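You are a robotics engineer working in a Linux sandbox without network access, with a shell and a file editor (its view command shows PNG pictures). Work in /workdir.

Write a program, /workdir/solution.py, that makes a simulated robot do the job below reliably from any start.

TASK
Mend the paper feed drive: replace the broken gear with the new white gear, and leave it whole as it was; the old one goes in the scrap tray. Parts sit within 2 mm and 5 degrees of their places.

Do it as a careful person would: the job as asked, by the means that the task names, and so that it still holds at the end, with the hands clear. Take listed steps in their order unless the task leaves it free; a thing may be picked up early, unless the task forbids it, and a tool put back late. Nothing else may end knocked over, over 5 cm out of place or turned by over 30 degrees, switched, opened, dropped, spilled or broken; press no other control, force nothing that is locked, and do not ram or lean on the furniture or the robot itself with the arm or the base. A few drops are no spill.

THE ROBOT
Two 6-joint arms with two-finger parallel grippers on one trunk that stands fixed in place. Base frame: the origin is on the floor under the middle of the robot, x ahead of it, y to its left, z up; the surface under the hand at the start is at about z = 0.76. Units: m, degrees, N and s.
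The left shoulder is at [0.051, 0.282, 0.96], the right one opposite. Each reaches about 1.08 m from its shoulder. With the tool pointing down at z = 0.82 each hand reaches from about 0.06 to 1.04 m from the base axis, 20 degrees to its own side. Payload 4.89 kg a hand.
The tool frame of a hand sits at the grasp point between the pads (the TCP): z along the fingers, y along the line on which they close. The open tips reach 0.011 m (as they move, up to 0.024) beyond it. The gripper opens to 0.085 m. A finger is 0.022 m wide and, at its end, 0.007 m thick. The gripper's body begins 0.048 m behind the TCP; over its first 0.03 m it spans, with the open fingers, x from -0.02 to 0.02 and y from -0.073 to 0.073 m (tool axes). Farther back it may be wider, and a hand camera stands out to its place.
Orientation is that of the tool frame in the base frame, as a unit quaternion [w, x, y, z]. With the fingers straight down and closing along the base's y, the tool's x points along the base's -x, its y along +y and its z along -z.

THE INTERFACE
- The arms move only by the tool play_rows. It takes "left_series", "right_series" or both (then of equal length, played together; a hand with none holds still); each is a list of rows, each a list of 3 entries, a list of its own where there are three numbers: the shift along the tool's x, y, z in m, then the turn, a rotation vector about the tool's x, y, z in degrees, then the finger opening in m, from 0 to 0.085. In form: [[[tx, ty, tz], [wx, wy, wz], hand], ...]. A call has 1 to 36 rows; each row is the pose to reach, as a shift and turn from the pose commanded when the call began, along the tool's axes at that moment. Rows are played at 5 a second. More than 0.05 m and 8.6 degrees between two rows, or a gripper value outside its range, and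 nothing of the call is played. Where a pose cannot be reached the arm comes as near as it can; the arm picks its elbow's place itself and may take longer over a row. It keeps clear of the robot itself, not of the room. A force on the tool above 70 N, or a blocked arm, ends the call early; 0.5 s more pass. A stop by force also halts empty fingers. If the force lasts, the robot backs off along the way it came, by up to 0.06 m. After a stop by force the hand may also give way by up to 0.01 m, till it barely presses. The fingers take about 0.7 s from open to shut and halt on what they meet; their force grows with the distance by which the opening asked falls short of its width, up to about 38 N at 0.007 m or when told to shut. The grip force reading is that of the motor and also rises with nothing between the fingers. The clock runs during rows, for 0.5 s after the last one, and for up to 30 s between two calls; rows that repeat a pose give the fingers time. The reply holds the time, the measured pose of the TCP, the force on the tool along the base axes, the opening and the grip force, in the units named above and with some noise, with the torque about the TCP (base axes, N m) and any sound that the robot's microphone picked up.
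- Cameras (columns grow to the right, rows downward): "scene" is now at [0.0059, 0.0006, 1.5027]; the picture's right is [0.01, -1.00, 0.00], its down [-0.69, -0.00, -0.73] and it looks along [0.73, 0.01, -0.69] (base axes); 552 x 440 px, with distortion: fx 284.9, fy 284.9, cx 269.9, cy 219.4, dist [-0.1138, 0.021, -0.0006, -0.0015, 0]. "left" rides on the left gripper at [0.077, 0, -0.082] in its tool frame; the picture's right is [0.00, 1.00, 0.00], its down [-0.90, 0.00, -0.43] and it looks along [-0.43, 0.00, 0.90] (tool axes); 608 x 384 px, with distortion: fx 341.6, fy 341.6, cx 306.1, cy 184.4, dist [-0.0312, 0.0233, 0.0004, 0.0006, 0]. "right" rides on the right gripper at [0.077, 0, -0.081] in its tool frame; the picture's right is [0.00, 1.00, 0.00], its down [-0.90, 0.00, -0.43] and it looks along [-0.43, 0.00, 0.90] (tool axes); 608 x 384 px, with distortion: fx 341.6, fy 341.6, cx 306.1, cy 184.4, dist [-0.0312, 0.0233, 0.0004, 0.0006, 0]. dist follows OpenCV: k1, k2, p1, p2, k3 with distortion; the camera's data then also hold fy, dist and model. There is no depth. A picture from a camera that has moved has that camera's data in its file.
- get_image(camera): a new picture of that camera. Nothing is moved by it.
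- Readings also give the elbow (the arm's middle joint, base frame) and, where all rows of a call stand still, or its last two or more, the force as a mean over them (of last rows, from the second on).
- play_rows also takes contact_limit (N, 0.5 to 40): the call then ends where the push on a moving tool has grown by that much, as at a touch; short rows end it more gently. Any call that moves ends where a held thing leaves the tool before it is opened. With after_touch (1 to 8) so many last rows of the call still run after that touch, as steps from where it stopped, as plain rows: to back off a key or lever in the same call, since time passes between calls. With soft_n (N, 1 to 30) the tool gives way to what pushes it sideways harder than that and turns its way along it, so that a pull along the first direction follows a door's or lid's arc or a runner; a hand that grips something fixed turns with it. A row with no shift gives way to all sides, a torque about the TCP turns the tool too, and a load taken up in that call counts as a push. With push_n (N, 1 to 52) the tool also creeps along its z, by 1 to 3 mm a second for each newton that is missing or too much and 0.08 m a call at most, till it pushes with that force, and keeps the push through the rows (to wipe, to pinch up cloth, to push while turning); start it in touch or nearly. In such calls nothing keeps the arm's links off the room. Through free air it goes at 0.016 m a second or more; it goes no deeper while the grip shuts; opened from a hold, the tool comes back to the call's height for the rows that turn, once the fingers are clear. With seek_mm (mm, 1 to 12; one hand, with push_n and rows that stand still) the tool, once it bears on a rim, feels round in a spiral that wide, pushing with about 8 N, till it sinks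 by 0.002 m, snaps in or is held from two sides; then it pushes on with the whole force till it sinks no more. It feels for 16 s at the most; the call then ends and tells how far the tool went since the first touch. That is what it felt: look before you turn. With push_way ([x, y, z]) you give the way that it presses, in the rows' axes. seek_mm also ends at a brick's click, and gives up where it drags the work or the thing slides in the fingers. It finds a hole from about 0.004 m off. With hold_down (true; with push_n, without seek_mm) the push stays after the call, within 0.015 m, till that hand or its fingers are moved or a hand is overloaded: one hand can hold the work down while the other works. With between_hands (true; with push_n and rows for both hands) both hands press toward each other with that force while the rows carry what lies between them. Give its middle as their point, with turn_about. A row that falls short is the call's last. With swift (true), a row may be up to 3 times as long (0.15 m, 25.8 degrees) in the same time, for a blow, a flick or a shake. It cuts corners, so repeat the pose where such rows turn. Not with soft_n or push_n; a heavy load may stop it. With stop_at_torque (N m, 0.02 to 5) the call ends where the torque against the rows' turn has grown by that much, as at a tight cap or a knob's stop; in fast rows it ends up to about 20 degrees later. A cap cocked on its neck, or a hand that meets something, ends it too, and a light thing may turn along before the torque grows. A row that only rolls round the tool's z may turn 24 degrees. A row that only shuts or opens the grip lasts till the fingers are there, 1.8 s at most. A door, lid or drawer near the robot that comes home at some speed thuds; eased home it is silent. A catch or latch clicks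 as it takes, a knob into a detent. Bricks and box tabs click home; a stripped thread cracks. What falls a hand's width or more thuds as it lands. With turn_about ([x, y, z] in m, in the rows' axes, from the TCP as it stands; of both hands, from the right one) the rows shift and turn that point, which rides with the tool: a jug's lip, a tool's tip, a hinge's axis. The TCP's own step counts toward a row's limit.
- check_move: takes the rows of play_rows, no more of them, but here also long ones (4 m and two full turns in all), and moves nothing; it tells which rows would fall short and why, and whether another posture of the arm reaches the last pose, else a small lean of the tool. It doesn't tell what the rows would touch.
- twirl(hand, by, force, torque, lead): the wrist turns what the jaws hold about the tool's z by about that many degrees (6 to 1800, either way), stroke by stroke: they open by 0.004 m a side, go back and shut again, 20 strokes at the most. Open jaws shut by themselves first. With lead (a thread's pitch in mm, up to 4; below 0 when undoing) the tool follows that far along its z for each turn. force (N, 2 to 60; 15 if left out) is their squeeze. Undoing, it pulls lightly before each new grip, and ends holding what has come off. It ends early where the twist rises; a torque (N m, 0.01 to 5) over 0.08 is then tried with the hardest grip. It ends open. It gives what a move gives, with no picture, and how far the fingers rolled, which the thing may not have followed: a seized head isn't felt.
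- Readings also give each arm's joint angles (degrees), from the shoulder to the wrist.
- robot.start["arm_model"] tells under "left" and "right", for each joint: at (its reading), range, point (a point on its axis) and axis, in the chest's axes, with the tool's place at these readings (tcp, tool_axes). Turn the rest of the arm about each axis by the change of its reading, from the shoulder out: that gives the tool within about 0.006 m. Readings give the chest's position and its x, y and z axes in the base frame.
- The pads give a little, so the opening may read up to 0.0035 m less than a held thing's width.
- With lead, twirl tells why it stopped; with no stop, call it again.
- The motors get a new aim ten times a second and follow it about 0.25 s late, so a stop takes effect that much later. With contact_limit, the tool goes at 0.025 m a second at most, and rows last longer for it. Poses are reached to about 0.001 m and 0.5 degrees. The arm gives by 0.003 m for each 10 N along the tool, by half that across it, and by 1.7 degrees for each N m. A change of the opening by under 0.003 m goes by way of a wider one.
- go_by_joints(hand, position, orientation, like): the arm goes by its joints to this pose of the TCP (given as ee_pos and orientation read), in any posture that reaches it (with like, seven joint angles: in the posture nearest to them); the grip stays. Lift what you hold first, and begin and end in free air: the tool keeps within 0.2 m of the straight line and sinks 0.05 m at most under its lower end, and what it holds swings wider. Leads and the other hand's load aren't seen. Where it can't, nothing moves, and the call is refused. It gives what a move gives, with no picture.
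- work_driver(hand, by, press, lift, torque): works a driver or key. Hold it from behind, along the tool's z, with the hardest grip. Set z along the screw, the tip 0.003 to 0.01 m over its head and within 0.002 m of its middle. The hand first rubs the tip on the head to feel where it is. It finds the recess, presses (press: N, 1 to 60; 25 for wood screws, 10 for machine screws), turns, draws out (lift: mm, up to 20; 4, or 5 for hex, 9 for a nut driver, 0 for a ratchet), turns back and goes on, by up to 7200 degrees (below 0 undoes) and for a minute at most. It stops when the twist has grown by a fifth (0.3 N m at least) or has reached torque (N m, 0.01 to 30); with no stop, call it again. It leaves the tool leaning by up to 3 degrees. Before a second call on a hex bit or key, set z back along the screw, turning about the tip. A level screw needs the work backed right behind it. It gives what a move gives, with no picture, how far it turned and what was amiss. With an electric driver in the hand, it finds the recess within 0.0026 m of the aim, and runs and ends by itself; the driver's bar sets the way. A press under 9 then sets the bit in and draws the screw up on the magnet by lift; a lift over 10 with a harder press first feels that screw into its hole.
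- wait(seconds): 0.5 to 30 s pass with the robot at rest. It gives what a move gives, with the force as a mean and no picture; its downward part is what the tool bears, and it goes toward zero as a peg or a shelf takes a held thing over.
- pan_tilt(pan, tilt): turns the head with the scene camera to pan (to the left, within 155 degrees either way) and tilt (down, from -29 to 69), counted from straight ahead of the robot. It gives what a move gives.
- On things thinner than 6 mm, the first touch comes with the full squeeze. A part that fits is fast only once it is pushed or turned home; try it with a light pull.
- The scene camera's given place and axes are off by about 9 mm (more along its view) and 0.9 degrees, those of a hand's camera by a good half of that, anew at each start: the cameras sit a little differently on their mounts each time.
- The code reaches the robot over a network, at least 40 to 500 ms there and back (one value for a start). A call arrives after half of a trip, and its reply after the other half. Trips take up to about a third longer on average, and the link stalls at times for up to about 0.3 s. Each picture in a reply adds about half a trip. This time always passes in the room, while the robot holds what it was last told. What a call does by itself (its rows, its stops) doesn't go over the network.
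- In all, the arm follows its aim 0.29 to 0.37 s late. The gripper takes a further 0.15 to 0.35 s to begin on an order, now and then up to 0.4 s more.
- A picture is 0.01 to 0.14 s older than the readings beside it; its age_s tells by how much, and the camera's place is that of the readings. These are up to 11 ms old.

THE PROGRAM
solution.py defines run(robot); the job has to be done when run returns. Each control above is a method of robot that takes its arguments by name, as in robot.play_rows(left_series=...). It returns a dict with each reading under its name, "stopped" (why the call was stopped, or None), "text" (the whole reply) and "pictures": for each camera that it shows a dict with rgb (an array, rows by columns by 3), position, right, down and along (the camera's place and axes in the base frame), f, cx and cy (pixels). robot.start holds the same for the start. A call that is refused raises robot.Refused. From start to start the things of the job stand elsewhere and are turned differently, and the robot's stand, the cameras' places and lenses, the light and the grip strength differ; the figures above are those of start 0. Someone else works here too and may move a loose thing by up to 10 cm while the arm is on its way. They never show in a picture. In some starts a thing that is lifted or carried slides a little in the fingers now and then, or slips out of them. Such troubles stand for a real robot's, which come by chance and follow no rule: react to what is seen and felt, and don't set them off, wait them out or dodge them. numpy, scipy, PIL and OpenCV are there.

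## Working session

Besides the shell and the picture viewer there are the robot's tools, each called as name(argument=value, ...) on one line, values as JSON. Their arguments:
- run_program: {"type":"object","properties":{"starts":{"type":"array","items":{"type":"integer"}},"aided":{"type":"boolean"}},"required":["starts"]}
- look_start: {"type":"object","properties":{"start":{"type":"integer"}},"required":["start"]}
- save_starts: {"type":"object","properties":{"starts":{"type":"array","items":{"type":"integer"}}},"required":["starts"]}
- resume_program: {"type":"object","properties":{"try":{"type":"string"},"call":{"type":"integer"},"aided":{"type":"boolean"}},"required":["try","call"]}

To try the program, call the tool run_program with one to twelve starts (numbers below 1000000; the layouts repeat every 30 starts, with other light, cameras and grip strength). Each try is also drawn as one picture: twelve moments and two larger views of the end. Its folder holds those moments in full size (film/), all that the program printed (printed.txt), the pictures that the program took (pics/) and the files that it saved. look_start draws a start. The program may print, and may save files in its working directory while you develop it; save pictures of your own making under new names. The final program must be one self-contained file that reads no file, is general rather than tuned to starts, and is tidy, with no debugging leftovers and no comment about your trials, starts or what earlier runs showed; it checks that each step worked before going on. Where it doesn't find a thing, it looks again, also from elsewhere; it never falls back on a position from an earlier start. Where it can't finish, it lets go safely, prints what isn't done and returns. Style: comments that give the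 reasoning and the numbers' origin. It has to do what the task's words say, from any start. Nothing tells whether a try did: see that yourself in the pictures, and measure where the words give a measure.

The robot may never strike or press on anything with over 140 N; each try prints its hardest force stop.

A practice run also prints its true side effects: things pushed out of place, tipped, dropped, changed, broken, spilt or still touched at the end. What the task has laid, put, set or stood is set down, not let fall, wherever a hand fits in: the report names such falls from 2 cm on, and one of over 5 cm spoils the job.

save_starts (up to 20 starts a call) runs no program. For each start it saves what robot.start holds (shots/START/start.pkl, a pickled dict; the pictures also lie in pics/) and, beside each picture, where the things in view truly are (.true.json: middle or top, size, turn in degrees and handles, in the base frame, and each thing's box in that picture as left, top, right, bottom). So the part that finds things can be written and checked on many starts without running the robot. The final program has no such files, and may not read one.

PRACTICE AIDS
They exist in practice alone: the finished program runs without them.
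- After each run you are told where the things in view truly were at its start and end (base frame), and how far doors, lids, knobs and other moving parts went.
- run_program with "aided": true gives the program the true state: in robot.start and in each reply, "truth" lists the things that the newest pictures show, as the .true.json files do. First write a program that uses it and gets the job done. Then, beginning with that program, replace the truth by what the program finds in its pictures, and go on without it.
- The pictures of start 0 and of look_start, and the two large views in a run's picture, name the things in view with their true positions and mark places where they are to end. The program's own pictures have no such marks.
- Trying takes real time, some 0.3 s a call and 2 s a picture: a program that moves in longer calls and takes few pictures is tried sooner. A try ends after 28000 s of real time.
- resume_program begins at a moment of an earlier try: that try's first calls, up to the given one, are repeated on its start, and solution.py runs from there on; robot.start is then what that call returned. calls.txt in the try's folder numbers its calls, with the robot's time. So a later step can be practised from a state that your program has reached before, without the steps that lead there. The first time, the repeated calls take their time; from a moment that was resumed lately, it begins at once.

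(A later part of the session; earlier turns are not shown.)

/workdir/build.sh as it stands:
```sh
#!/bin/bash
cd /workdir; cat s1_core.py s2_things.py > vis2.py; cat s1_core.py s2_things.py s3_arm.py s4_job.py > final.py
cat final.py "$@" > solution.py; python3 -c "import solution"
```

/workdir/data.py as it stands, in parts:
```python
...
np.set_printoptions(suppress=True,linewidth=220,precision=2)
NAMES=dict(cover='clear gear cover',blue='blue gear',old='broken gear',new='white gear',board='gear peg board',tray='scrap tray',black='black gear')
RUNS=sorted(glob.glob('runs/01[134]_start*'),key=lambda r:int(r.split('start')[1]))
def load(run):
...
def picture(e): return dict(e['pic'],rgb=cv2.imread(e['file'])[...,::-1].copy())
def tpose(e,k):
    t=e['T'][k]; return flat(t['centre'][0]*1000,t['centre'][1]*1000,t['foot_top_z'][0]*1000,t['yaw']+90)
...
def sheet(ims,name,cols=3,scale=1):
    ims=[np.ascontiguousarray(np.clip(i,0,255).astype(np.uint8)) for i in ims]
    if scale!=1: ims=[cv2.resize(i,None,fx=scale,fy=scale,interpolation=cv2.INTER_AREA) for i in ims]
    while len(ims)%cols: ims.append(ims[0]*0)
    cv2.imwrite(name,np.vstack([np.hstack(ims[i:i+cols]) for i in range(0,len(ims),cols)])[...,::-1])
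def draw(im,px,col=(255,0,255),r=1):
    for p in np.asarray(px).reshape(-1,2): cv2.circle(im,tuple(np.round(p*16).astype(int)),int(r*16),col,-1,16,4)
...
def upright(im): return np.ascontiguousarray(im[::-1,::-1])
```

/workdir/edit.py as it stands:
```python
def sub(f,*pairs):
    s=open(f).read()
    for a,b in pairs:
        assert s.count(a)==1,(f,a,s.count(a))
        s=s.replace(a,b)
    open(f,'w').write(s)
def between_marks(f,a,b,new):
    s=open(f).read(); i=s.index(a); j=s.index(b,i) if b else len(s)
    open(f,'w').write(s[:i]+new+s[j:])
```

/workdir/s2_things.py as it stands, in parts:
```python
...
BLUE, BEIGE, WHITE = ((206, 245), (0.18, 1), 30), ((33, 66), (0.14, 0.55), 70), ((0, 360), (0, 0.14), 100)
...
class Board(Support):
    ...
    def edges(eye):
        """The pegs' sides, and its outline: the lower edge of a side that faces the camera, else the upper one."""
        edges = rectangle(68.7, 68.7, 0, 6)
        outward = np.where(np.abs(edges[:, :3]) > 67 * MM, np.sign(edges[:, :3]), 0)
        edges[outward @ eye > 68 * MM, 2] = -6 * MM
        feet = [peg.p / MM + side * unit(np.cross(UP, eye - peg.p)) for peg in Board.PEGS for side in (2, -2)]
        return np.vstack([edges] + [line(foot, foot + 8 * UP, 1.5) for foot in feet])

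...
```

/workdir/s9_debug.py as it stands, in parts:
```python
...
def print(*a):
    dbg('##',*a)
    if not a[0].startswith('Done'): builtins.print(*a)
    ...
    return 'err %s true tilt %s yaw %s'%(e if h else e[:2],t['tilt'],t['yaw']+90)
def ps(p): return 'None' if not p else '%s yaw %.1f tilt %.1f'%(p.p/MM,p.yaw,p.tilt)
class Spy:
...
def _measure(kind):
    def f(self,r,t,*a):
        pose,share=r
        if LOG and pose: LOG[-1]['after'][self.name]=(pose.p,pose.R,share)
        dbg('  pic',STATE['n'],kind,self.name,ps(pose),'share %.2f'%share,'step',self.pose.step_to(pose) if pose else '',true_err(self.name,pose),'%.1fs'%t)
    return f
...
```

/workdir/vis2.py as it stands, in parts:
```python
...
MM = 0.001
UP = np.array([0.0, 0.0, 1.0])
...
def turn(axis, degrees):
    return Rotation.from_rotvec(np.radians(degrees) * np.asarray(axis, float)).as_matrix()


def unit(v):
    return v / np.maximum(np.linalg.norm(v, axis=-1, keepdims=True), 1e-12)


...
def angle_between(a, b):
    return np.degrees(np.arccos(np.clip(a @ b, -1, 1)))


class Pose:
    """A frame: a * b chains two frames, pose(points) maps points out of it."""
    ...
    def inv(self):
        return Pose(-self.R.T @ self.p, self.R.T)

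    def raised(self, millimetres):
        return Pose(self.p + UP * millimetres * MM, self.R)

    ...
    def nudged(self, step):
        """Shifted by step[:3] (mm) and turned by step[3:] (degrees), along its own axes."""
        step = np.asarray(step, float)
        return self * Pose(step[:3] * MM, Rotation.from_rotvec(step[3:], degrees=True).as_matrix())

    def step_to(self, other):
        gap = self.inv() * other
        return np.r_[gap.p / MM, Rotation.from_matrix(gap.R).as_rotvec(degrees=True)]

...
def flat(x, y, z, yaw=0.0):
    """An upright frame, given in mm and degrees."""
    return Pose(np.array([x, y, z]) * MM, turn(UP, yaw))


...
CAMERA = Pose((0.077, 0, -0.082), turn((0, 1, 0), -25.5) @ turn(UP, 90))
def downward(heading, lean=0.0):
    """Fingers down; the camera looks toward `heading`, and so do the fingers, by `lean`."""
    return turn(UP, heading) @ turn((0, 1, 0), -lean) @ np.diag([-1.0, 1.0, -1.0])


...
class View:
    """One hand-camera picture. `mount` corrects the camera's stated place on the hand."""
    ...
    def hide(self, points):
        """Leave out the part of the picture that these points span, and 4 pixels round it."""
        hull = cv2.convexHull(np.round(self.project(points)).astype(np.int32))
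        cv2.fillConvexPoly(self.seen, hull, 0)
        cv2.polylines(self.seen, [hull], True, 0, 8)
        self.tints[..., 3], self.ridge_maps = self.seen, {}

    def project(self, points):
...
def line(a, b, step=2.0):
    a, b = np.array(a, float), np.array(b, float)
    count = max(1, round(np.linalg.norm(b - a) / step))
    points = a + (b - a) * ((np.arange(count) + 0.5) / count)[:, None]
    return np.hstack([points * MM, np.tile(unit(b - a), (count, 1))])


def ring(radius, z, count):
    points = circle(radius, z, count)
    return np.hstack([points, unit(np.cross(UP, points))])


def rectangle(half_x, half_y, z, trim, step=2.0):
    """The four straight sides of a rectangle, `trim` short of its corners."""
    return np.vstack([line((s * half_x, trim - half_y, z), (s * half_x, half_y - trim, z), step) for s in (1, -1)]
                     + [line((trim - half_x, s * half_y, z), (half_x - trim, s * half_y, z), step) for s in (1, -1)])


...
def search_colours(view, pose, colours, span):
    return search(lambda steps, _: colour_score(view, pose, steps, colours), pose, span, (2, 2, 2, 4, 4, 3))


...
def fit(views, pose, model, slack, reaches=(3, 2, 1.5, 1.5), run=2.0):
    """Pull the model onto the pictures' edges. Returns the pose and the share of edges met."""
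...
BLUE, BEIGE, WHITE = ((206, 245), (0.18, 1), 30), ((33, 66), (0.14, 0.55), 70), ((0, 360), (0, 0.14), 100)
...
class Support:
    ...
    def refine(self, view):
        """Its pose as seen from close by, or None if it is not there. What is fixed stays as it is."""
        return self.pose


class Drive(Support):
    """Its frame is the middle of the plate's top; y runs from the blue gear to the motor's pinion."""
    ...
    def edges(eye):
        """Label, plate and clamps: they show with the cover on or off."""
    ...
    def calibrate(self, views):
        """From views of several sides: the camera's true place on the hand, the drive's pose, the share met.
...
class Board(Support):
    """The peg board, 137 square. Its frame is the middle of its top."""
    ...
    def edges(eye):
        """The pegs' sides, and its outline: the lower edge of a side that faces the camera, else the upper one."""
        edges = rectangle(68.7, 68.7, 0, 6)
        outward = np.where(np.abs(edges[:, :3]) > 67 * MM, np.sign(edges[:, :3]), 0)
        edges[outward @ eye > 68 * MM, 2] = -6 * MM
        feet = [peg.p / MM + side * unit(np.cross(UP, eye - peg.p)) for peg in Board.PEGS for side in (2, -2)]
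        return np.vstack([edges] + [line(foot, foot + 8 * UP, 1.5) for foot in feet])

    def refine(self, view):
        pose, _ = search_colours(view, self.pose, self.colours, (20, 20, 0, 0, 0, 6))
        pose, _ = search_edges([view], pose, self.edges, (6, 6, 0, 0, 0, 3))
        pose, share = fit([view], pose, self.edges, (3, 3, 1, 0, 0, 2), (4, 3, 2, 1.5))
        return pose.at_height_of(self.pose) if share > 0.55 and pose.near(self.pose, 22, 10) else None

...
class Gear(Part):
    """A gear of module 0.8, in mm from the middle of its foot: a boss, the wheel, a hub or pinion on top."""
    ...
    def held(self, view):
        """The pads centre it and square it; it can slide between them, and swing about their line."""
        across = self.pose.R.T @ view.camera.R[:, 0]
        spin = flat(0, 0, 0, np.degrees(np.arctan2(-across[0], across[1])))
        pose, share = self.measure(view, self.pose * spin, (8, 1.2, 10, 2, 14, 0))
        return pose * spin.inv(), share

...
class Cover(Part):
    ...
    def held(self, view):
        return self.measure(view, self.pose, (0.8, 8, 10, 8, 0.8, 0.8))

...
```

View /workdir/pics/z1.png

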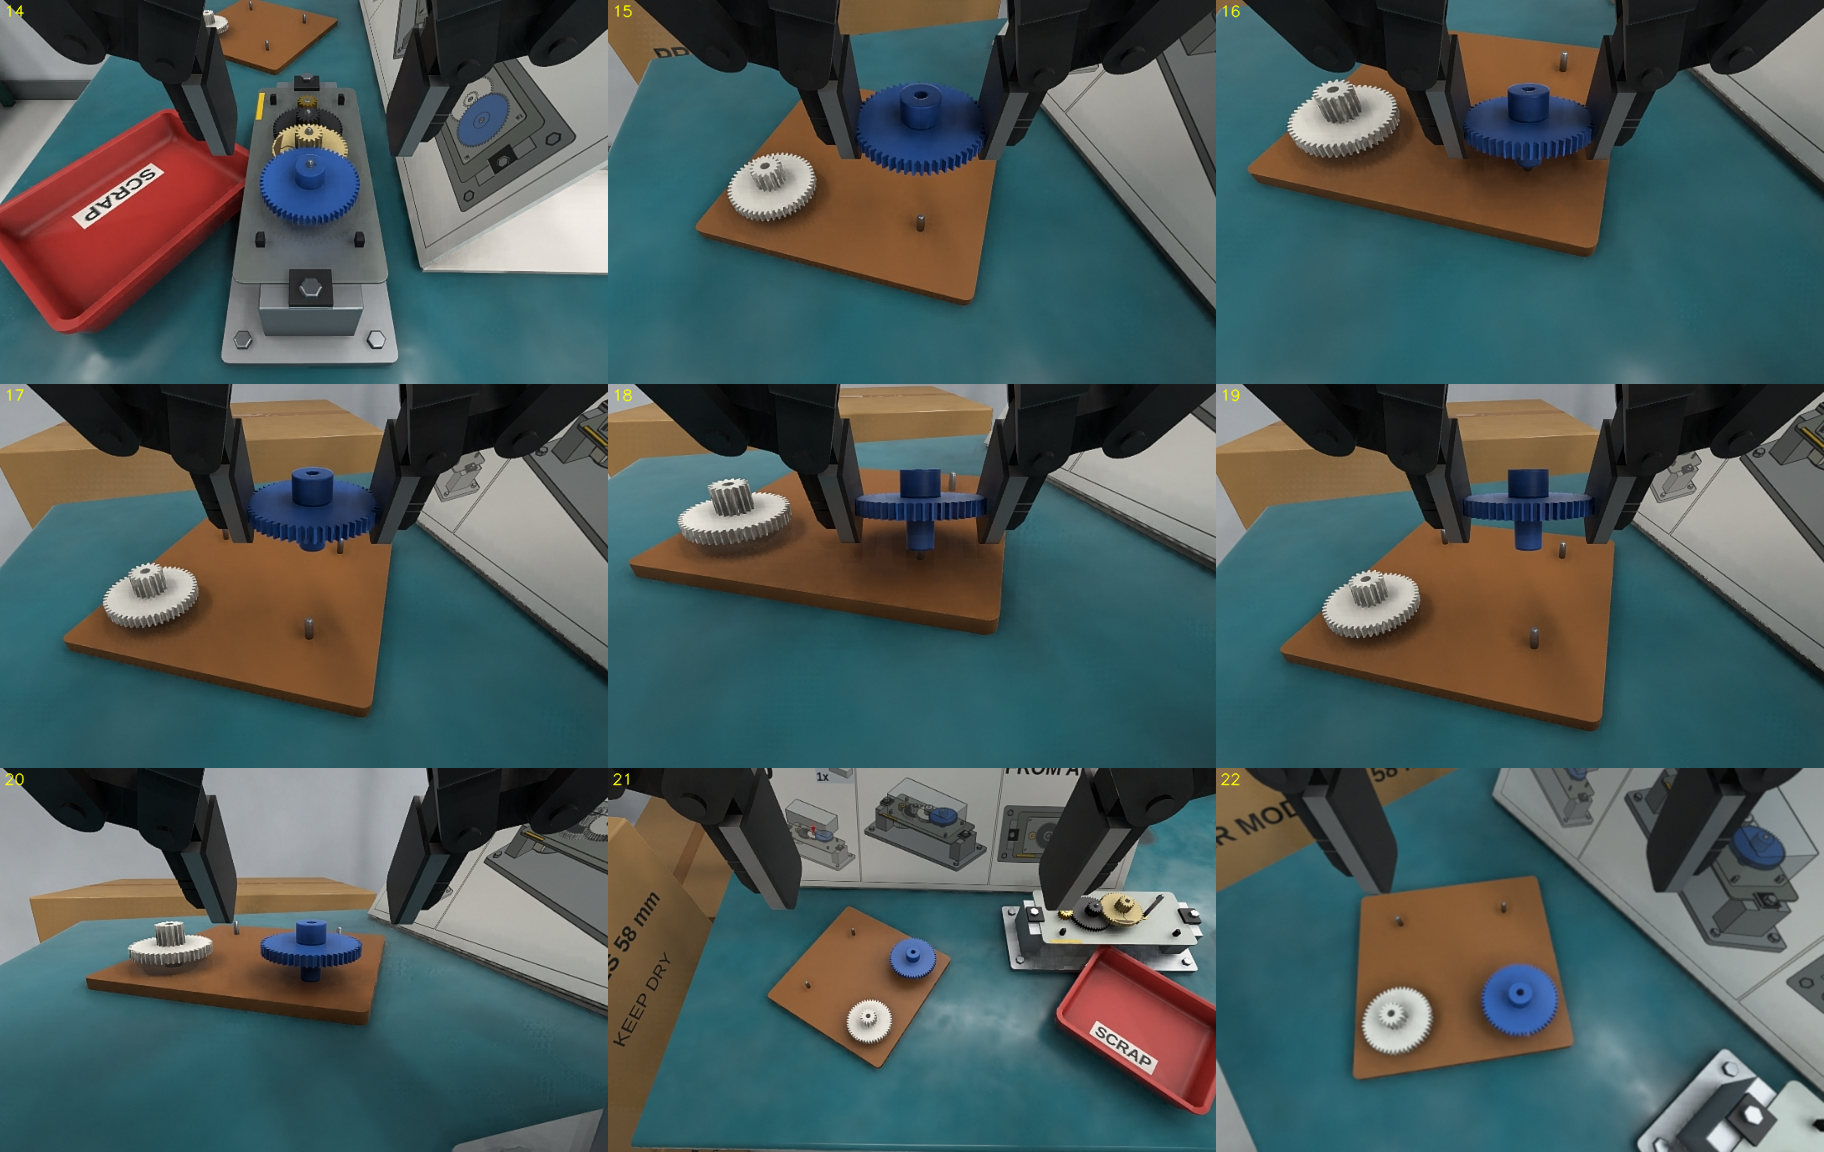

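```bash
cd /workdir && cat > t_34.py <<'E'
from data import *
import json
F=sorted(f for f in glob.glob('runs/020_start34/pics/*.png') if not os.path.basename(f).startswith('000'))
def V(n,w,m):
    f=F[n-1]; j=json.load(open(f[:-4]+'.json')); j['rgb']=cv2.imread(f)[...,::-1].copy(); return View(j,w,m)
d=Drive(); d.pose=flat(840,-30,802)
m,p,s=d.calibrate([V(n,85,np.zeros(6)) for n in (8,9,10,11)]); print(m,p.p/MM,s)
b=Board(); b.pose=flat(788,226,766,-30)
g=Gear("blue gear", BLUE, 56, 13.2, 18, 27)
ims=[]
for n in range(15,20):
    v=V(n,44,m); tool=v.stated*CAMERA.inv()
    if n==15:
        g.pose=tool*(Pose((0,-0.0029,0.0266),turn(UP,90)@downward(0,15))).inv(); rel=tool.inv()*g.pose
    g.pose=tool*rel
    pose,share=g.held(v)
    print(n,'tool',tool.p/MM,'lean %.1f'%angle_between(tool.R[:,2],-UP),'gear',pose.p/MM,'tilt %.1f'%pose.tilt,pose.R[:,2],'share %.2f'%share,'step',g.pose.step_to(pose))
    rel=tool.inv()*pose
    im=v.rgb.astype(np.uint8); draw(im,v.project(pose(g.edges(pose.inv()(v.camera.p))[::4,:3])),r=0.6)
    v.hide(pose(g.outline)); bp=b.refine(v)
    if bp:
        print('    board',bp.p/MM,bp.yaw,'pegs',[((bp*k).p/MM).round(1).tolist()[:2] for k in b.PEGS]); draw(im,v.project(bp(b.edges(bp.inv()(v.camera.p))[:,:3])),(255,255,0),r=0.6)
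    ims.append(upright(im))
sheet(ims,'pics/z1.png',3)
E
python3 t_34.py; sed -n 38,56p runs/021_start34/debug.txt | cut -c1-220
```

```text
[ 2.27  2.02 -4.    0.18  0.49  0.07] [840.95 -30.32 801.98] 0.7885572139303483
15 tool [800.29 173.97 838.11] lean 15.2 gear [801.8  176.12 811.15] tilt 0.7 [-0.01 -0.    1.  ] share 0.84 step [ 0.8  -0.51 -0.38  0.11 -0.4  -0.  ]
    board [789.95 227.91 766.  ] -30.827310986551204 pegs [[842.2, 241.1], [803.1, 175.7], [776.8, 280.2], [737.7, 214.7]]
16 tool [801.62 174.85 796.61] lean 15.4 gear [801.83 172.28 771.5 ] tilt 14.6 [0.06 0.24 0.97] share 0.78 step [  0.09  -4.98   1.89 -15.09  -0.19  -0.  ]
    board [791.45 230.33 766.  ] -30.92210284951203 pegs [[843.7, 243.4], [804.6, 178.1], [778.3, 282.6], [739.2, 217.2]]
17 tool [802.1  172.   834.51] lean 30.2 gear [804.08 176.52 809.37] tilt 0.5 [-0.   -0.01  1.  ] share 0.79 step [ 0.14  0.82 -0.23  0.34 -0.24  0.  ]
    board [787.88 225.14 766.  ] -31.011349626222575 pegs [[840.2, 238.2], [800.9, 172.9], [774.9, 277.4], [735.6, 212.1]]
18 tool [803.18 167.64 794.99] lean 30.8 gear [804.25 168.28 771.1 ] tilt 14.9 [0.07 0.25 0.97] share 0.80 step [  0.07  -4.23   1.27 -16.07   0.26   0.  ]
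    board [790.42 220.9  766.  ] -30.84804772336172 pegs [[842.7, 234.1], [803.6, 168.7], [777.2, 273.2], [738.2, 207.7]]
19 tool [801.86 173.79 834.94] lean 30.1 gear [801.74 172.08 811.84] tilt 15.8 [0.08 0.26 0.96] share 0.82 step [-0.36 -2.42  0.16 -0.19 -0.05  0.  ]
    board [791.58 224.06 766.  ] -30.873891078689486 pegs [[843.8, 237.2], [804.7, 171.8], [778.4, 276.3], [739.3, 210.9]]
PLAN blue gear ('right', 'h90', 'lean15', array([-0.0, -2.9, 26.6]), 56.800000000000004) 0.8s
    36 r travel take t69 8 [840.8 -77.0 872.9] h90 e [0.5 0.1 0.8] F [-0.2 -0.1  0.4] w56.3
  pic 14 standing blue gear [840.6 -62.3 803.0] yaw -0.5 tilt 0.0 share 0.90 step [ 0.1  0.5 -0.0 -0.0  0.0  0.0] err [ 0.6 -0.3  0.5] true tilt 0 yaw 0.0 0.1s
    38 r take bring t73 11 [840.2 -65.5 830.2] h90 e [-0.3 -0.3  0.6] F [ 0.0 -0.2 -0.2] w56.3
    39 r spread take t74 3 [839.9 -65.6 830.3] h89 e [-0.6 -0.4  0.7] F [-0.4 -0.3 -0.7] w43.9
    40 r take bring t76 5 [840.3 -65.7 841.1] h90 e [-0.2 -0.5 -0.5] F [-2.7 -1.3 -1.0] w43.9
    41 r take bring t78 6 [840.2 -65.8 873.8] h89 e [-0.3 -0.6  0.2] F [-0.4 -0.4 -0.7] w43.9
    42 r travel put t82 17 [800.6 172.6 837.3] h75 e [-0.4 -0.9  0.0] F [-0.5 -0.2  0.6] w43.9
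  pic 15 held blue gear [801.9 175.2 810.9] yaw -15.3 tilt 1.0 share 0.89 step [ 0.5 -0.6  0.9  0.2  1.1 -0.0] err [ 0.1 -0.9  0.4] true tilt 1 yaw -15.0 0.2s
  pic 15 refine peg board [788.2 225.7 766.0] yaw 59.1 tilt 0.0 [-2.8 -1.7  0.0  0.0  0.0 -0.6] err [ 0.2 -0.3] true tilt 0 yaw -30.0
    44 r lower put t86 11 [800.1 169.3 807.4] h74 e [ 0.1 -1.3 -0.4] F [0.4 0.4 0.4] w43.9
    45 r align lower t87 2 [799.8 171.5 808.6] h74 e [-0.2  0.9  0.8] F [0.6 0.2 0.0] w43.9
    46 r align lower t88 2 [799.8 171.2 807.6] h74 e [-0.2  0.6 -0.2] F [ 0.1  0.1 -0.4] w43.9
    47 r lower put t91 13 [801.0 170.9 793.2] h74 e [1.0 0.3 2.4] F [-0.2 -0.3  3.2] w43.9
    48 r spread let_go t93 3 [801.0 170.9 793.2] h74 e [1.0 0.3 2.4] F [0.3 0.3 0.7] w56.8
    49 r let_go put t96 8 [797.1 159.5 832.7] h74 e [ 0.6 -0.3 -0.7] F [0.0 0.2 0.1] w56.8
  pic 16 placed blue gear [802.6 174.0 766.0] yaw -15.7 tilt 0.3 share 0.91 step [ 0.1  0.2 -0.4  0.1  0.1  0.0] err [ 0.6 -0.1  0.5] true tilt 0 yaw -15.0 0.1s
## Done: take the blue gear off.
PLAN broken gear ('right', 'h90', 'lean0', array([ 0.0,  0.0, 23.9]), 52.0) 0.1s
```

```bash
cd /workdir && grep CAL runs/021_start34/debug.txt; cat >> t_34.py <<'E'
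for mm in (m,np.array([2.3,2,-3,0.2,0.3,0.1])):
  for n in (12,13,14,15,21):
    v=V(n,60,mm); 
    p,s=fit([v],flat(840,-30,802),d.edges,(5,5,5,0,0,1)); print(n,p.p/MM,s)
v=V(15,44,m); b.pose=flat(788,226,766,-30)
im=cv2.resize(v.rgb.astype(np.uint8),None,fx=3,fy=3,interpolation=cv2.INTER_CUBIC)
E=b.edges(b.pose.inv()(v.camera.p))[:,:3]
draw(im,v.project(b.pose(E))*3+1,(255,255,0),r=1)
bp=b.refine(v); draw(im,v.project(bp(E))*3+1,(255,0,255),r=1)
sheet([upright(im)[200:1000,200:1300]],'pics/z1.png',1)
E
python3 t_34.py | tail -10
```

```text
  CAL 3 [ 1.2 -2.4  0.7 -0.1  0.2  0.0] [840.2 -29.8 802.0] yaw 0.2 tilt 0.0 share 0.83 0.7s
  CAL 4 [ 3.4  2.0 -4.0  0.2  0.3  0.0] [840.7 -30.3 802.0] yaw -0.5 tilt 0.0 share 0.88 0.8s
12 [840. -30. 802.] 0.0
13 [840. -30. 802.] 0.0
14 [841.26 -30.46 802.5 ] 0.9425287356321839
15 [840. -30. 802.] 0.0
21 [842.51 -34.22 799.34] 0.803030303030303
12 [840. -30. 802.] 0.0
13 [840. -30. 802.] 0.0
14 [839.92 -30.07 802.  ] 0.43103448275862066
15 [840. -30. 802.] 0.0
21 [840.8  -29.58 801.08] 0.6836734693877551
```

View /workdir/pics/z1.png

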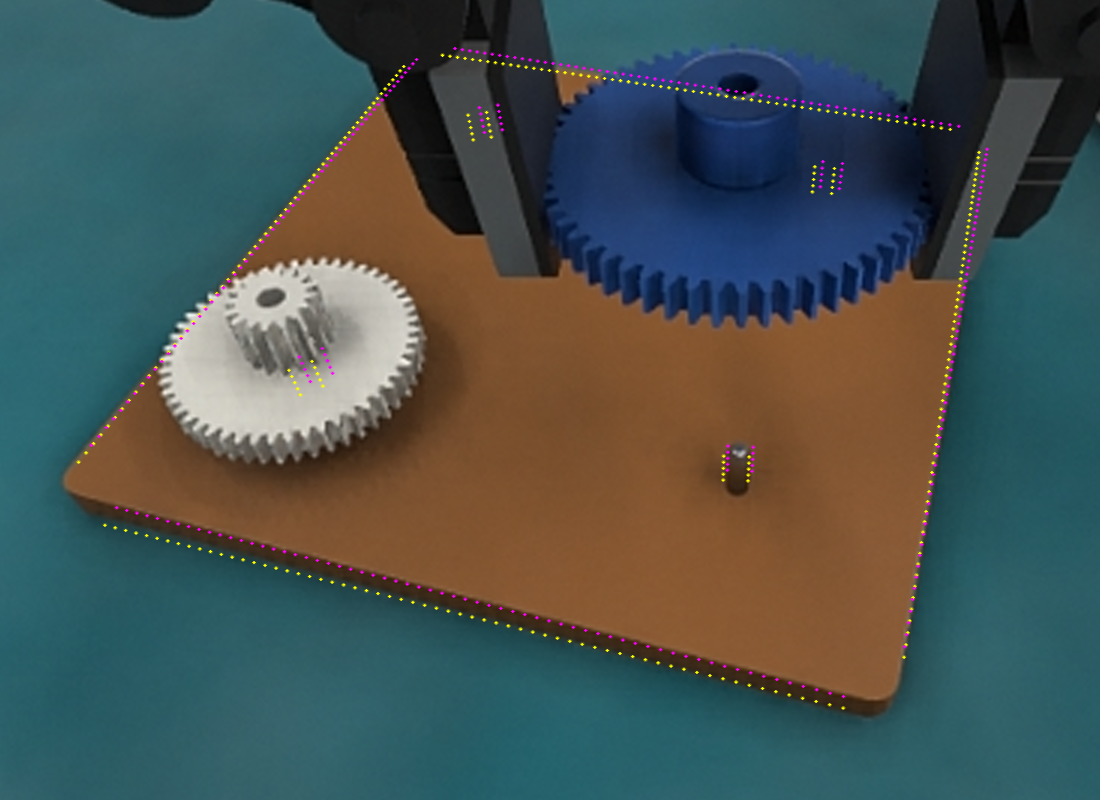

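```bash
cd /workdir && cat t_all.py | head -70
```

```text
from data import *
import time,sys
from collections import defaultdict
M=pickle.load(open('mounts.pkl','rb'))
P=dict(blue=Gear('blue',BLUE,56,13.2,18,27),old=Gear('old',BEIGE,50,6.8,11.7,22),new=Gear('new',WHITE,50,6.8,11.7,22),cover=Cover())
rng=np.random.default_rng(0)
R=defaultdict(list); bad=[]
def note(key,T,p,share,t,v,model,r,i,tol=2.2):
    if p is None: row=np.r_[[np.nan]*5,share,time.time()-t]
    else:
        d=T.inv()*p; row=np.r_[d.p/MM,wrap(d.yaw,90),d.tilt,share,time.time()-t]
    R[key].append(row)
    if not np.abs(row[:3]*(1,1,.6)).max()<tol or share<0.52:
        len(bad)<20 and print(r[9:],i,key,row)
        im=v.rgb.astype(np.uint8)
        if p: draw(im,v.project(p(model(p.inv()(v.camera.p))[:,:3])),r=0.6)
        bad.append(label(upright(im).copy(),'%s %d'%(r[9:],i)))
for r in RUNS:
    L=load(r)
    for i,e in enumerate(L):
        k,*ph=e['tag'].split()
        if k not in P or (r,e['side']) not in M or e['w']<0.01 or (r[9:]=='start16' and i>30): continue
        m,dp,dR=M[r,e['side']]
        v=View(picture(e),int(e['w']*1000),m); T=tpose(e,k); part=P[k]
        if k=='cover': T=flat(*T.p/MM,wrap(T.yaw,180))
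        t=time.time()
        if 'p' in sys.argv[1] and ph[0] in('before','after','carried'):
            f,noise={'before':(part.standing,(3,3,0,0,0,1)),'after':(part.placed,(1,1,1,0,0,0)),'carried':(part.held,(.3,.3,4,0,0,0))}[ph[0]]
            part.pose=T.nudged(rng.uniform(-1,1,6)*noise)
            p,share=f(v); note((k,ph[0]),T,p,share,t,v,part.edges,r,i)
        if 's' in sys.argv[1] and ph[0]=='carried':
            D=Pose(dp,dR)
            if np.hypot(*(T.p-D.p)[:2])<0.04:
                pass
            elif k in('blue','old'):
                v.hide(T(part.outline)); v.hide(tpose(e,'new')(P['new'].outline))
                s=Board() if k=='blue' else Tray(); T=tpose(e,'board' if k=='blue' else 'tray').raised(s.level)
                s.pose=T.nudged(rng.uniform(-1,1,6)*(12,12,0,0,0,3)); p=s.refine(v)
                sc=(fit([v],p,s.edges,(3,3,1.5,0,0,2))[1] if k=='blue' else colour_score(v,p,np.zeros((1,6)),s.colours)[0]) if p else 0
                note((s.name,),T,p,sc,t,v,lambda eye:s.colours,r,i,2 if k=='blue' else 4)
for k,a in sorted(R.items()):
    a=np.array(a); print(k,len(a),'med',np.nanmedian(a,0),'sd',1.48*np.nanmedian(abs(a-np.nanmedian(a,0)),0)[:4],'minshare',np.sort(a[:,5])[:2])
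if bad: sheet(bad[:9],'pics/z2.png',3)
print(len(bad),'bad')
```

```bash
cd /workdir && cat > t_board.py <<'E'
from data import *
import time,sys,json
M=pickle.load(open('mounts.pkl','rb'))
P=dict(blue=Gear('blue',BLUE,56,13.2,18,27),new=Gear('new',WHITE,50,6.8,11.7,22))
rng=np.random.default_rng(0); cases=[]
for r in RUNS:
    L=load(r)
    for i,e in enumerate(L):
        k,*ph=e['tag'].split()
        if k!='blue' or (r,e['side']) not in M or e['w']<0.01 or (r[9:]=='start16' and i>30) or ph[0]!='carried': continue
        m,dp,dR=M[r,e['side']]; T=tpose(e,k)
        if np.hypot(*(T.p-dp)[:2])<0.04: continue
        v=View(picture(e),int(e['w']*1000),m); v.hide(T(P['blue'].outline)); v.hide(tpose(e,'new')(P['new'].outline))
        cases.append((r[9:],v,tpose(e,'board').raised(6),T))
f='runs/020_start34/pics/056_right.png'; j=json.load(open(f[:-4]+'.json')); j['rgb']=cv2.imread(f)[...,::-1].copy()
v=View(j,44,np.array([3.4,2,-4,.2,.3,0])); T=flat(801.8,176,811); v.hide(T(P['blue'].outline)); v.hide(flat(735,212,766)(P['new'].outline)); cases.append(('34',v,flat(788,226,766,-30),T))
A=[]
for name,v,B,T in cases:
    peg=min(Board.PEGS,key=lambda k:np.linalg.norm((B*k).p-T.p)); row=[]
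    for k in range(6):
        s=Board(); s.pose=B.nudged(rng.uniform(-1,1,6)*(12,12,0,0,0,3)); p=s.refine(v)
        row.append(((p*peg).p-(B*peg).p)[:2]/MM if p else (99,99))
    row=np.array(row); A.append(row); print(name,np.median(row,0),'spread %.2f'%np.ptp(row,axis=0).max(),'share %.2f'%fit([v],p,s.edges,(3,3,1,0,0,2))[1])
print(np.sqrt(np.mean(np.square(A))))
E
python3 t_board.py > /tmp/a.txt
python3 - <<'E'
from edit import *
between_marks('s2_things.py','''        """The pegs' sides, and its outline''','''        feet =''','''        """The pegs' sides, the outline of its top, and the lower edge of each side that faces the camera."""
        top = rectangle(68.7, 68.7, 0, 6)
        outward = np.where(np.abs(top[:, :3]) > 67 * MM, np.sign(top[:, :3]), 0)
        lower = top[outward @ eye > 68 * MM] - np.r_[6 * MM * UP, 0, 0, 0]
''')
sub('s2_things.py',("np.vstack([edges] + [line(foot","np.vstack([top, lower] + [line(foot"))
E
./build.sh s9_debug.py; python3 t_board.py > /tmp/b.txt; paste /tmp/a.txt /tmp/b.txt
```

```text
start1 [-1.51  1.18] spread 0.01 share 0.86	start1 [-1.51  1.18] spread 0.01 share 0.86
start2 [-0.72 -0.05] spread 0.00 share 0.89	start2 [-0.72 -0.05] spread 0.00 share 0.89
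start3 [-1.13  0.7 ] spread 0.00 share 0.93	start3 [-1.13  0.7 ] spread 0.00 share 0.93
start4 [-1.51  0.6 ] spread 0.00 share 0.94	start4 [-1.51  0.6 ] spread 0.00 share 0.94
start5 [0.29 0.61] spread 0.02 share 0.89	start5 [0.29 0.61] spread 0.02 share 0.89
start6 [-0.75  0.04] spread 0.01 share 0.89	start6 [-0.75  0.04] spread 0.01 share 0.89
start7 [0.35 0.51] spread 0.00 share 0.94	start7 [0.35 0.51] spread 0.00 share 0.94
start8 [-0.97  0.66] spread 0.00 share 0.97	start8 [-0.97  0.66] spread 0.00 share 0.97
start9 [0.62 0.41] spread 0.00 share 0.99	start9 [0.62 0.41] spread 0.00 share 0.99
start10 [-0.97  1.38] spread 0.01 share 0.96	start10 [-0.97  1.38] spread 0.01 share 0.96
start11 [-0.07  0.89] spread 3.47 share 0.92	start11 [-0.07  0.89] spread 3.47 share 0.92
start12 [0.5  1.41] spread 0.00 share 0.92	start12 [-0.04 -0.95] spread 0.00 share 0.99
start13 [-0.87  0.75] spread 0.00 share 0.96	start13 [-0.87  0.75] spread 0.00 share 0.96
start15 [0.1  1.62] spread 0.01 share 0.93	start15 [0.1  1.62] spread 0.01 share 0.93
start16 [-1.22 -0.34] spread 0.02 share 0.86	start16 [-1.22 -0.34] spread 0.02 share 0.86
start17 [-1.47  1.79] spread 0.00 share 0.91	start17 [-1.47  1.79] spread 0.00 share 0.91
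start18 [0.94 1.07] spread 0.02 share 0.93	start18 [0.94 1.07] spread 0.02 share 0.93
start19 [-0.28  1.21] spread 0.04 share 0.97	start19 [-0.28  1.21] spread 0.04 share 0.97
start30 [-0.41  1.13] spread 0.01 share 0.85	start30 [-0.41  1.13] spread 0.01 share 0.85
start31 [-0.01 -0.04] spread 0.01 share 0.84	start31 [-0.01 -0.09] spread 0.00 share 0.88
start32 [0.05 0.71] spread 0.00 share 0.93	start32 [0.05 0.71] spread 0.00 share 0.93
34 [0.08 0.73] spread 2.31 share 0.93	34 [-0.64 -0.5 ] spread 0.00 share 0.98
0.9246149717374698	0.8866707784572897
```

```bash
cd /workdir && cat >> t_board.py <<'E'
ims=[]
for name,v,B,T in cases:
    if name in sys.argv[1:]:
        im=cv2.resize(v.rgb.astype(np.uint8),None,fx=2,fy=2,interpolation=cv2.INTER_CUBIC)
        for k in range(6):
            s=Board(); s.pose=B.nudged(rng.uniform(-1,1,6)*(12,12,0,0,0,3)); p=s.refine(v)
            E=s.edges(p.inv()(v.camera.p))[:,:3]; draw(im,v.project(p(E))*2+.5,(255,0,255),r=0.8)
        u,w=v.project(B.p)*2; ims.append(upright(cv2.getRectSubPix(im,(800,600),(float(u),float(w)))))
if ims: sheet(ims,'pics/z1.png',2)
E
python3 t_board.py start11 start17 start1 start15 >/dev/null
```

```text
(no output)
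```

View /workdir/pics/z1.png

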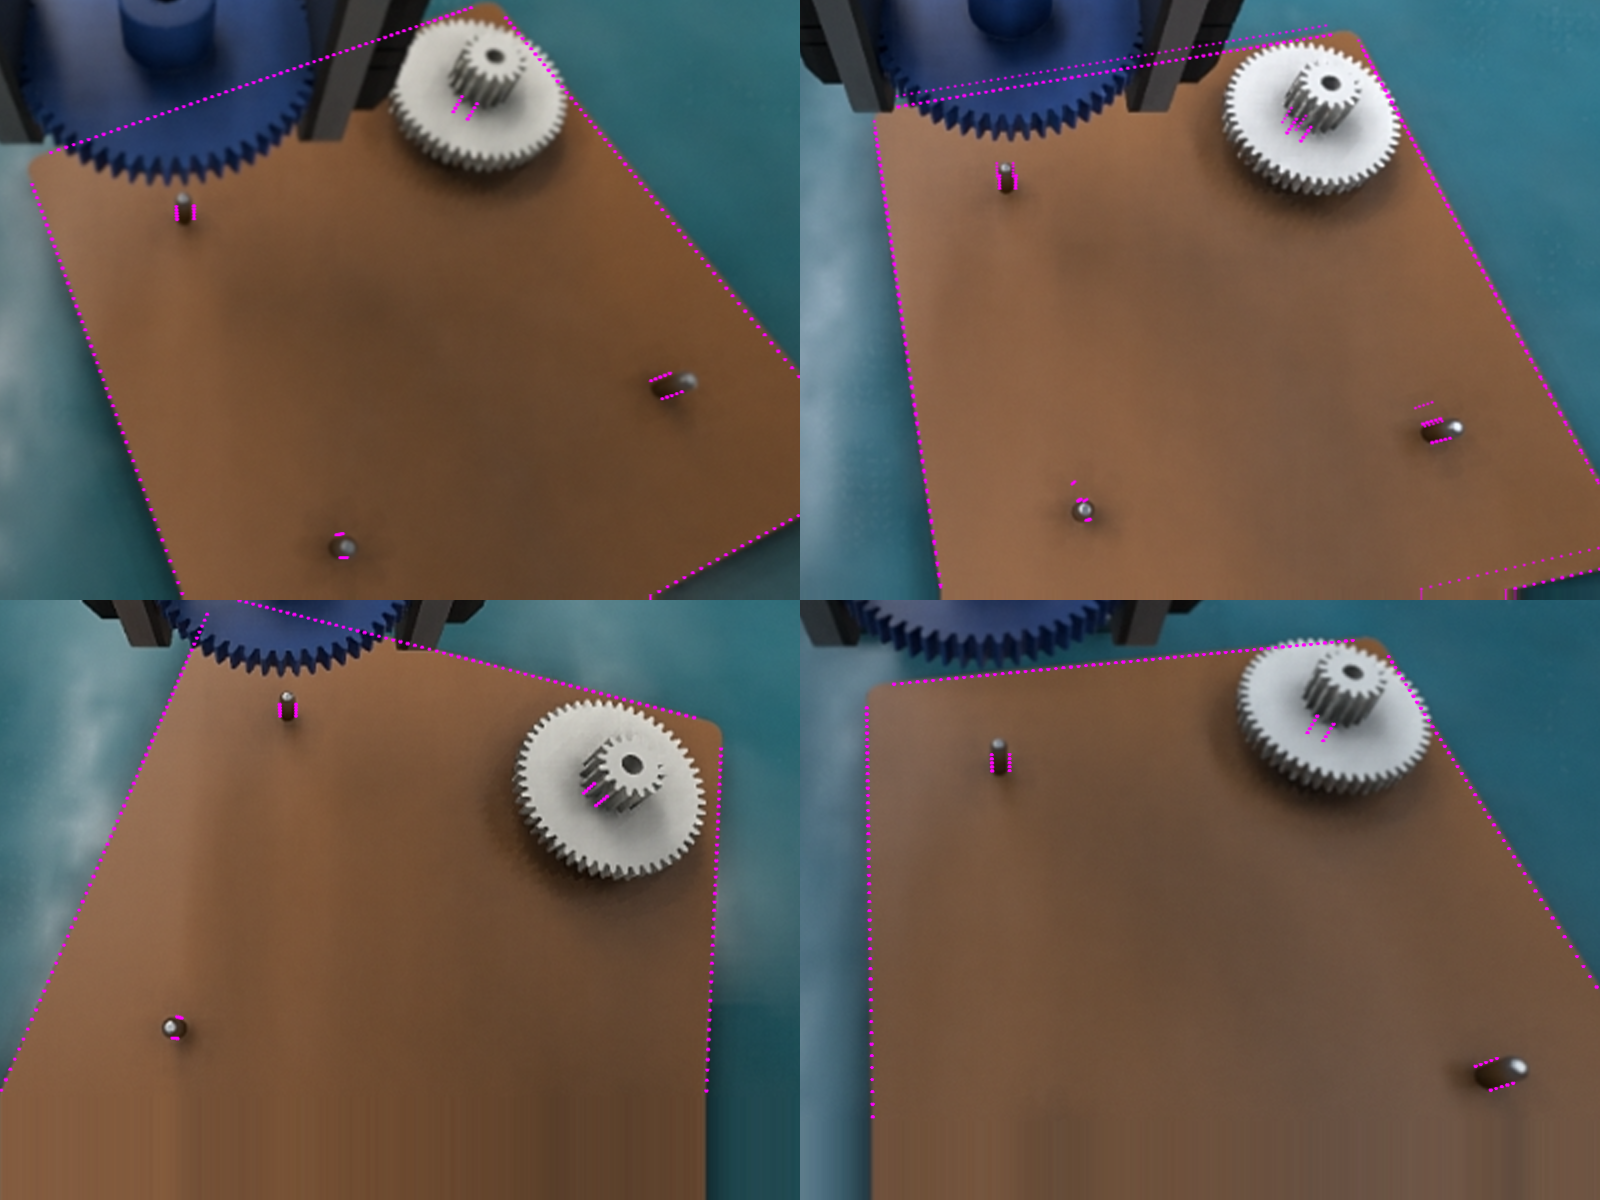

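```bash
cd /workdir && python3 - <<'E'
from edit import *
between_marks('s2_things.py','''        """The pegs' sides, the outline of''','''\n    def refine(self, view):\n        pose, _ = search_colours(view, self.pose, self.colours, (20, 20, 0, 0, 0, 6))\n        pose, _ = search_edges''','''        """The outline of its top, the lower edge of each side that faces the camera, and the pegs' outlines."""
        top = rectangle(68.7, 68.7, 0, 6)
        outward = np.where(np.abs(top[:, :3]) > 67 * MM, np.sign(top[:, :3]), 0)
        edges = [top, top[outward @ eye > 68 * MM] - np.r_[6 * MM * UP, 0, 0, 0]]
        for peg in Board.PEGS:
            side, foot = 2 * unit(np.cross(UP, eye - peg.p)), ring(2, 0, 32)
            edges += [line(peg.p / MM + s * side, peg.p / MM + s * side + 8 * UP, 1) for s in (1, -1)]
            edges.append(foot[foot[:, :3] @ (eye - peg.p) > 0] + np.r_[peg.p, 0, 0, 0])
        return np.vstack(edges)
''')
E
sed -i 's/for k in range(6):/for k in range(16):/' t_board.py
./build.sh s9_debug.py; python3 t_board.py > /tmp/c.txt; paste /tmp/b.txt /tmp/c.txt
```

```text
start1 [-1.51  1.18] spread 0.01 share 0.86	start1 [-1.51  1.21] spread 0.01 share 0.71
start2 [-0.72 -0.05] spread 0.00 share 0.89	start2 [-0.7  -0.06] spread 0.00 share 0.75
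start3 [-1.13  0.7 ] spread 0.00 share 0.93	start3 [-1.11  0.71] spread 0.00 share 0.76
start4 [-1.51  0.6 ] spread 0.00 share 0.94	start4 [-1.43  0.7 ] spread 0.00 share 0.78
start5 [0.29 0.61] spread 0.02 share 0.89	start5 [0.27 0.55] spread 0.04 share 0.74
start6 [-0.75  0.04] spread 0.01 share 0.89	start6 [-0.81  0.26] spread 0.02 share 0.67
start7 [0.35 0.51] spread 0.00 share 0.94	start7 [0.36 0.51] spread 0.00 share 0.80
start8 [-0.97  0.66] spread 0.00 share 0.97	start8 [-0.94  0.68] spread 0.00 share 0.82
start9 [0.62 0.41] spread 0.00 share 0.99	start9 [0.63 0.41] spread 0.00 share 0.88
start10 [-0.97  1.38] spread 0.01 share 0.96	start10 [-0.96  1.39] spread 0.01 share 0.79
start11 [-0.07  0.89] spread 3.47 share 0.92	start11 [-0.06  0.93] spread 3.76 share 0.83
start12 [-0.04 -0.95] spread 0.00 share 0.99	start12 [-0.02 -0.94] spread 0.00 share 0.99
start13 [-0.87  0.75] spread 0.00 share 0.96	start13 [-0.85  0.77] spread 0.00 share 0.83
start15 [0.1  1.62] spread 0.01 share 0.93	start15 [0.12 1.65] spread 0.01 share 0.80
start16 [-1.22 -0.34] spread 0.02 share 0.86	start16 [-1.21 -0.02] spread 0.01 share 0.76
start17 [-1.47  1.79] spread 0.00 share 0.91	start17 [-1.46  1.77] spread 0.01 share 0.75
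start18 [0.94 1.07] spread 0.02 share 0.93	start18 [0.94 1.06] spread 0.03 share 0.78
start19 [-0.28  1.21] spread 0.04 share 0.97	start19 [-1.38 -2.29] spread 3.54 share 0.69
start30 [-0.41  1.13] spread 0.01 share 0.85	start30 [-0.45  1.35] spread 0.00 share 0.77
start31 [-0.01 -0.09] spread 0.00 share 0.88	start31 [-0.01 -0.03] spread 0.00 share 0.78
start32 [0.05 0.71] spread 0.00 share 0.93	start32 [0.07 0.69] spread 0.00 share 0.79
34 [-0.64 -0.5 ] spread 0.00 share 0.98	34 [-0.62 -0.5 ] spread 0.00 share 0.97
0.8866707784572897	0.9621229408586923
```

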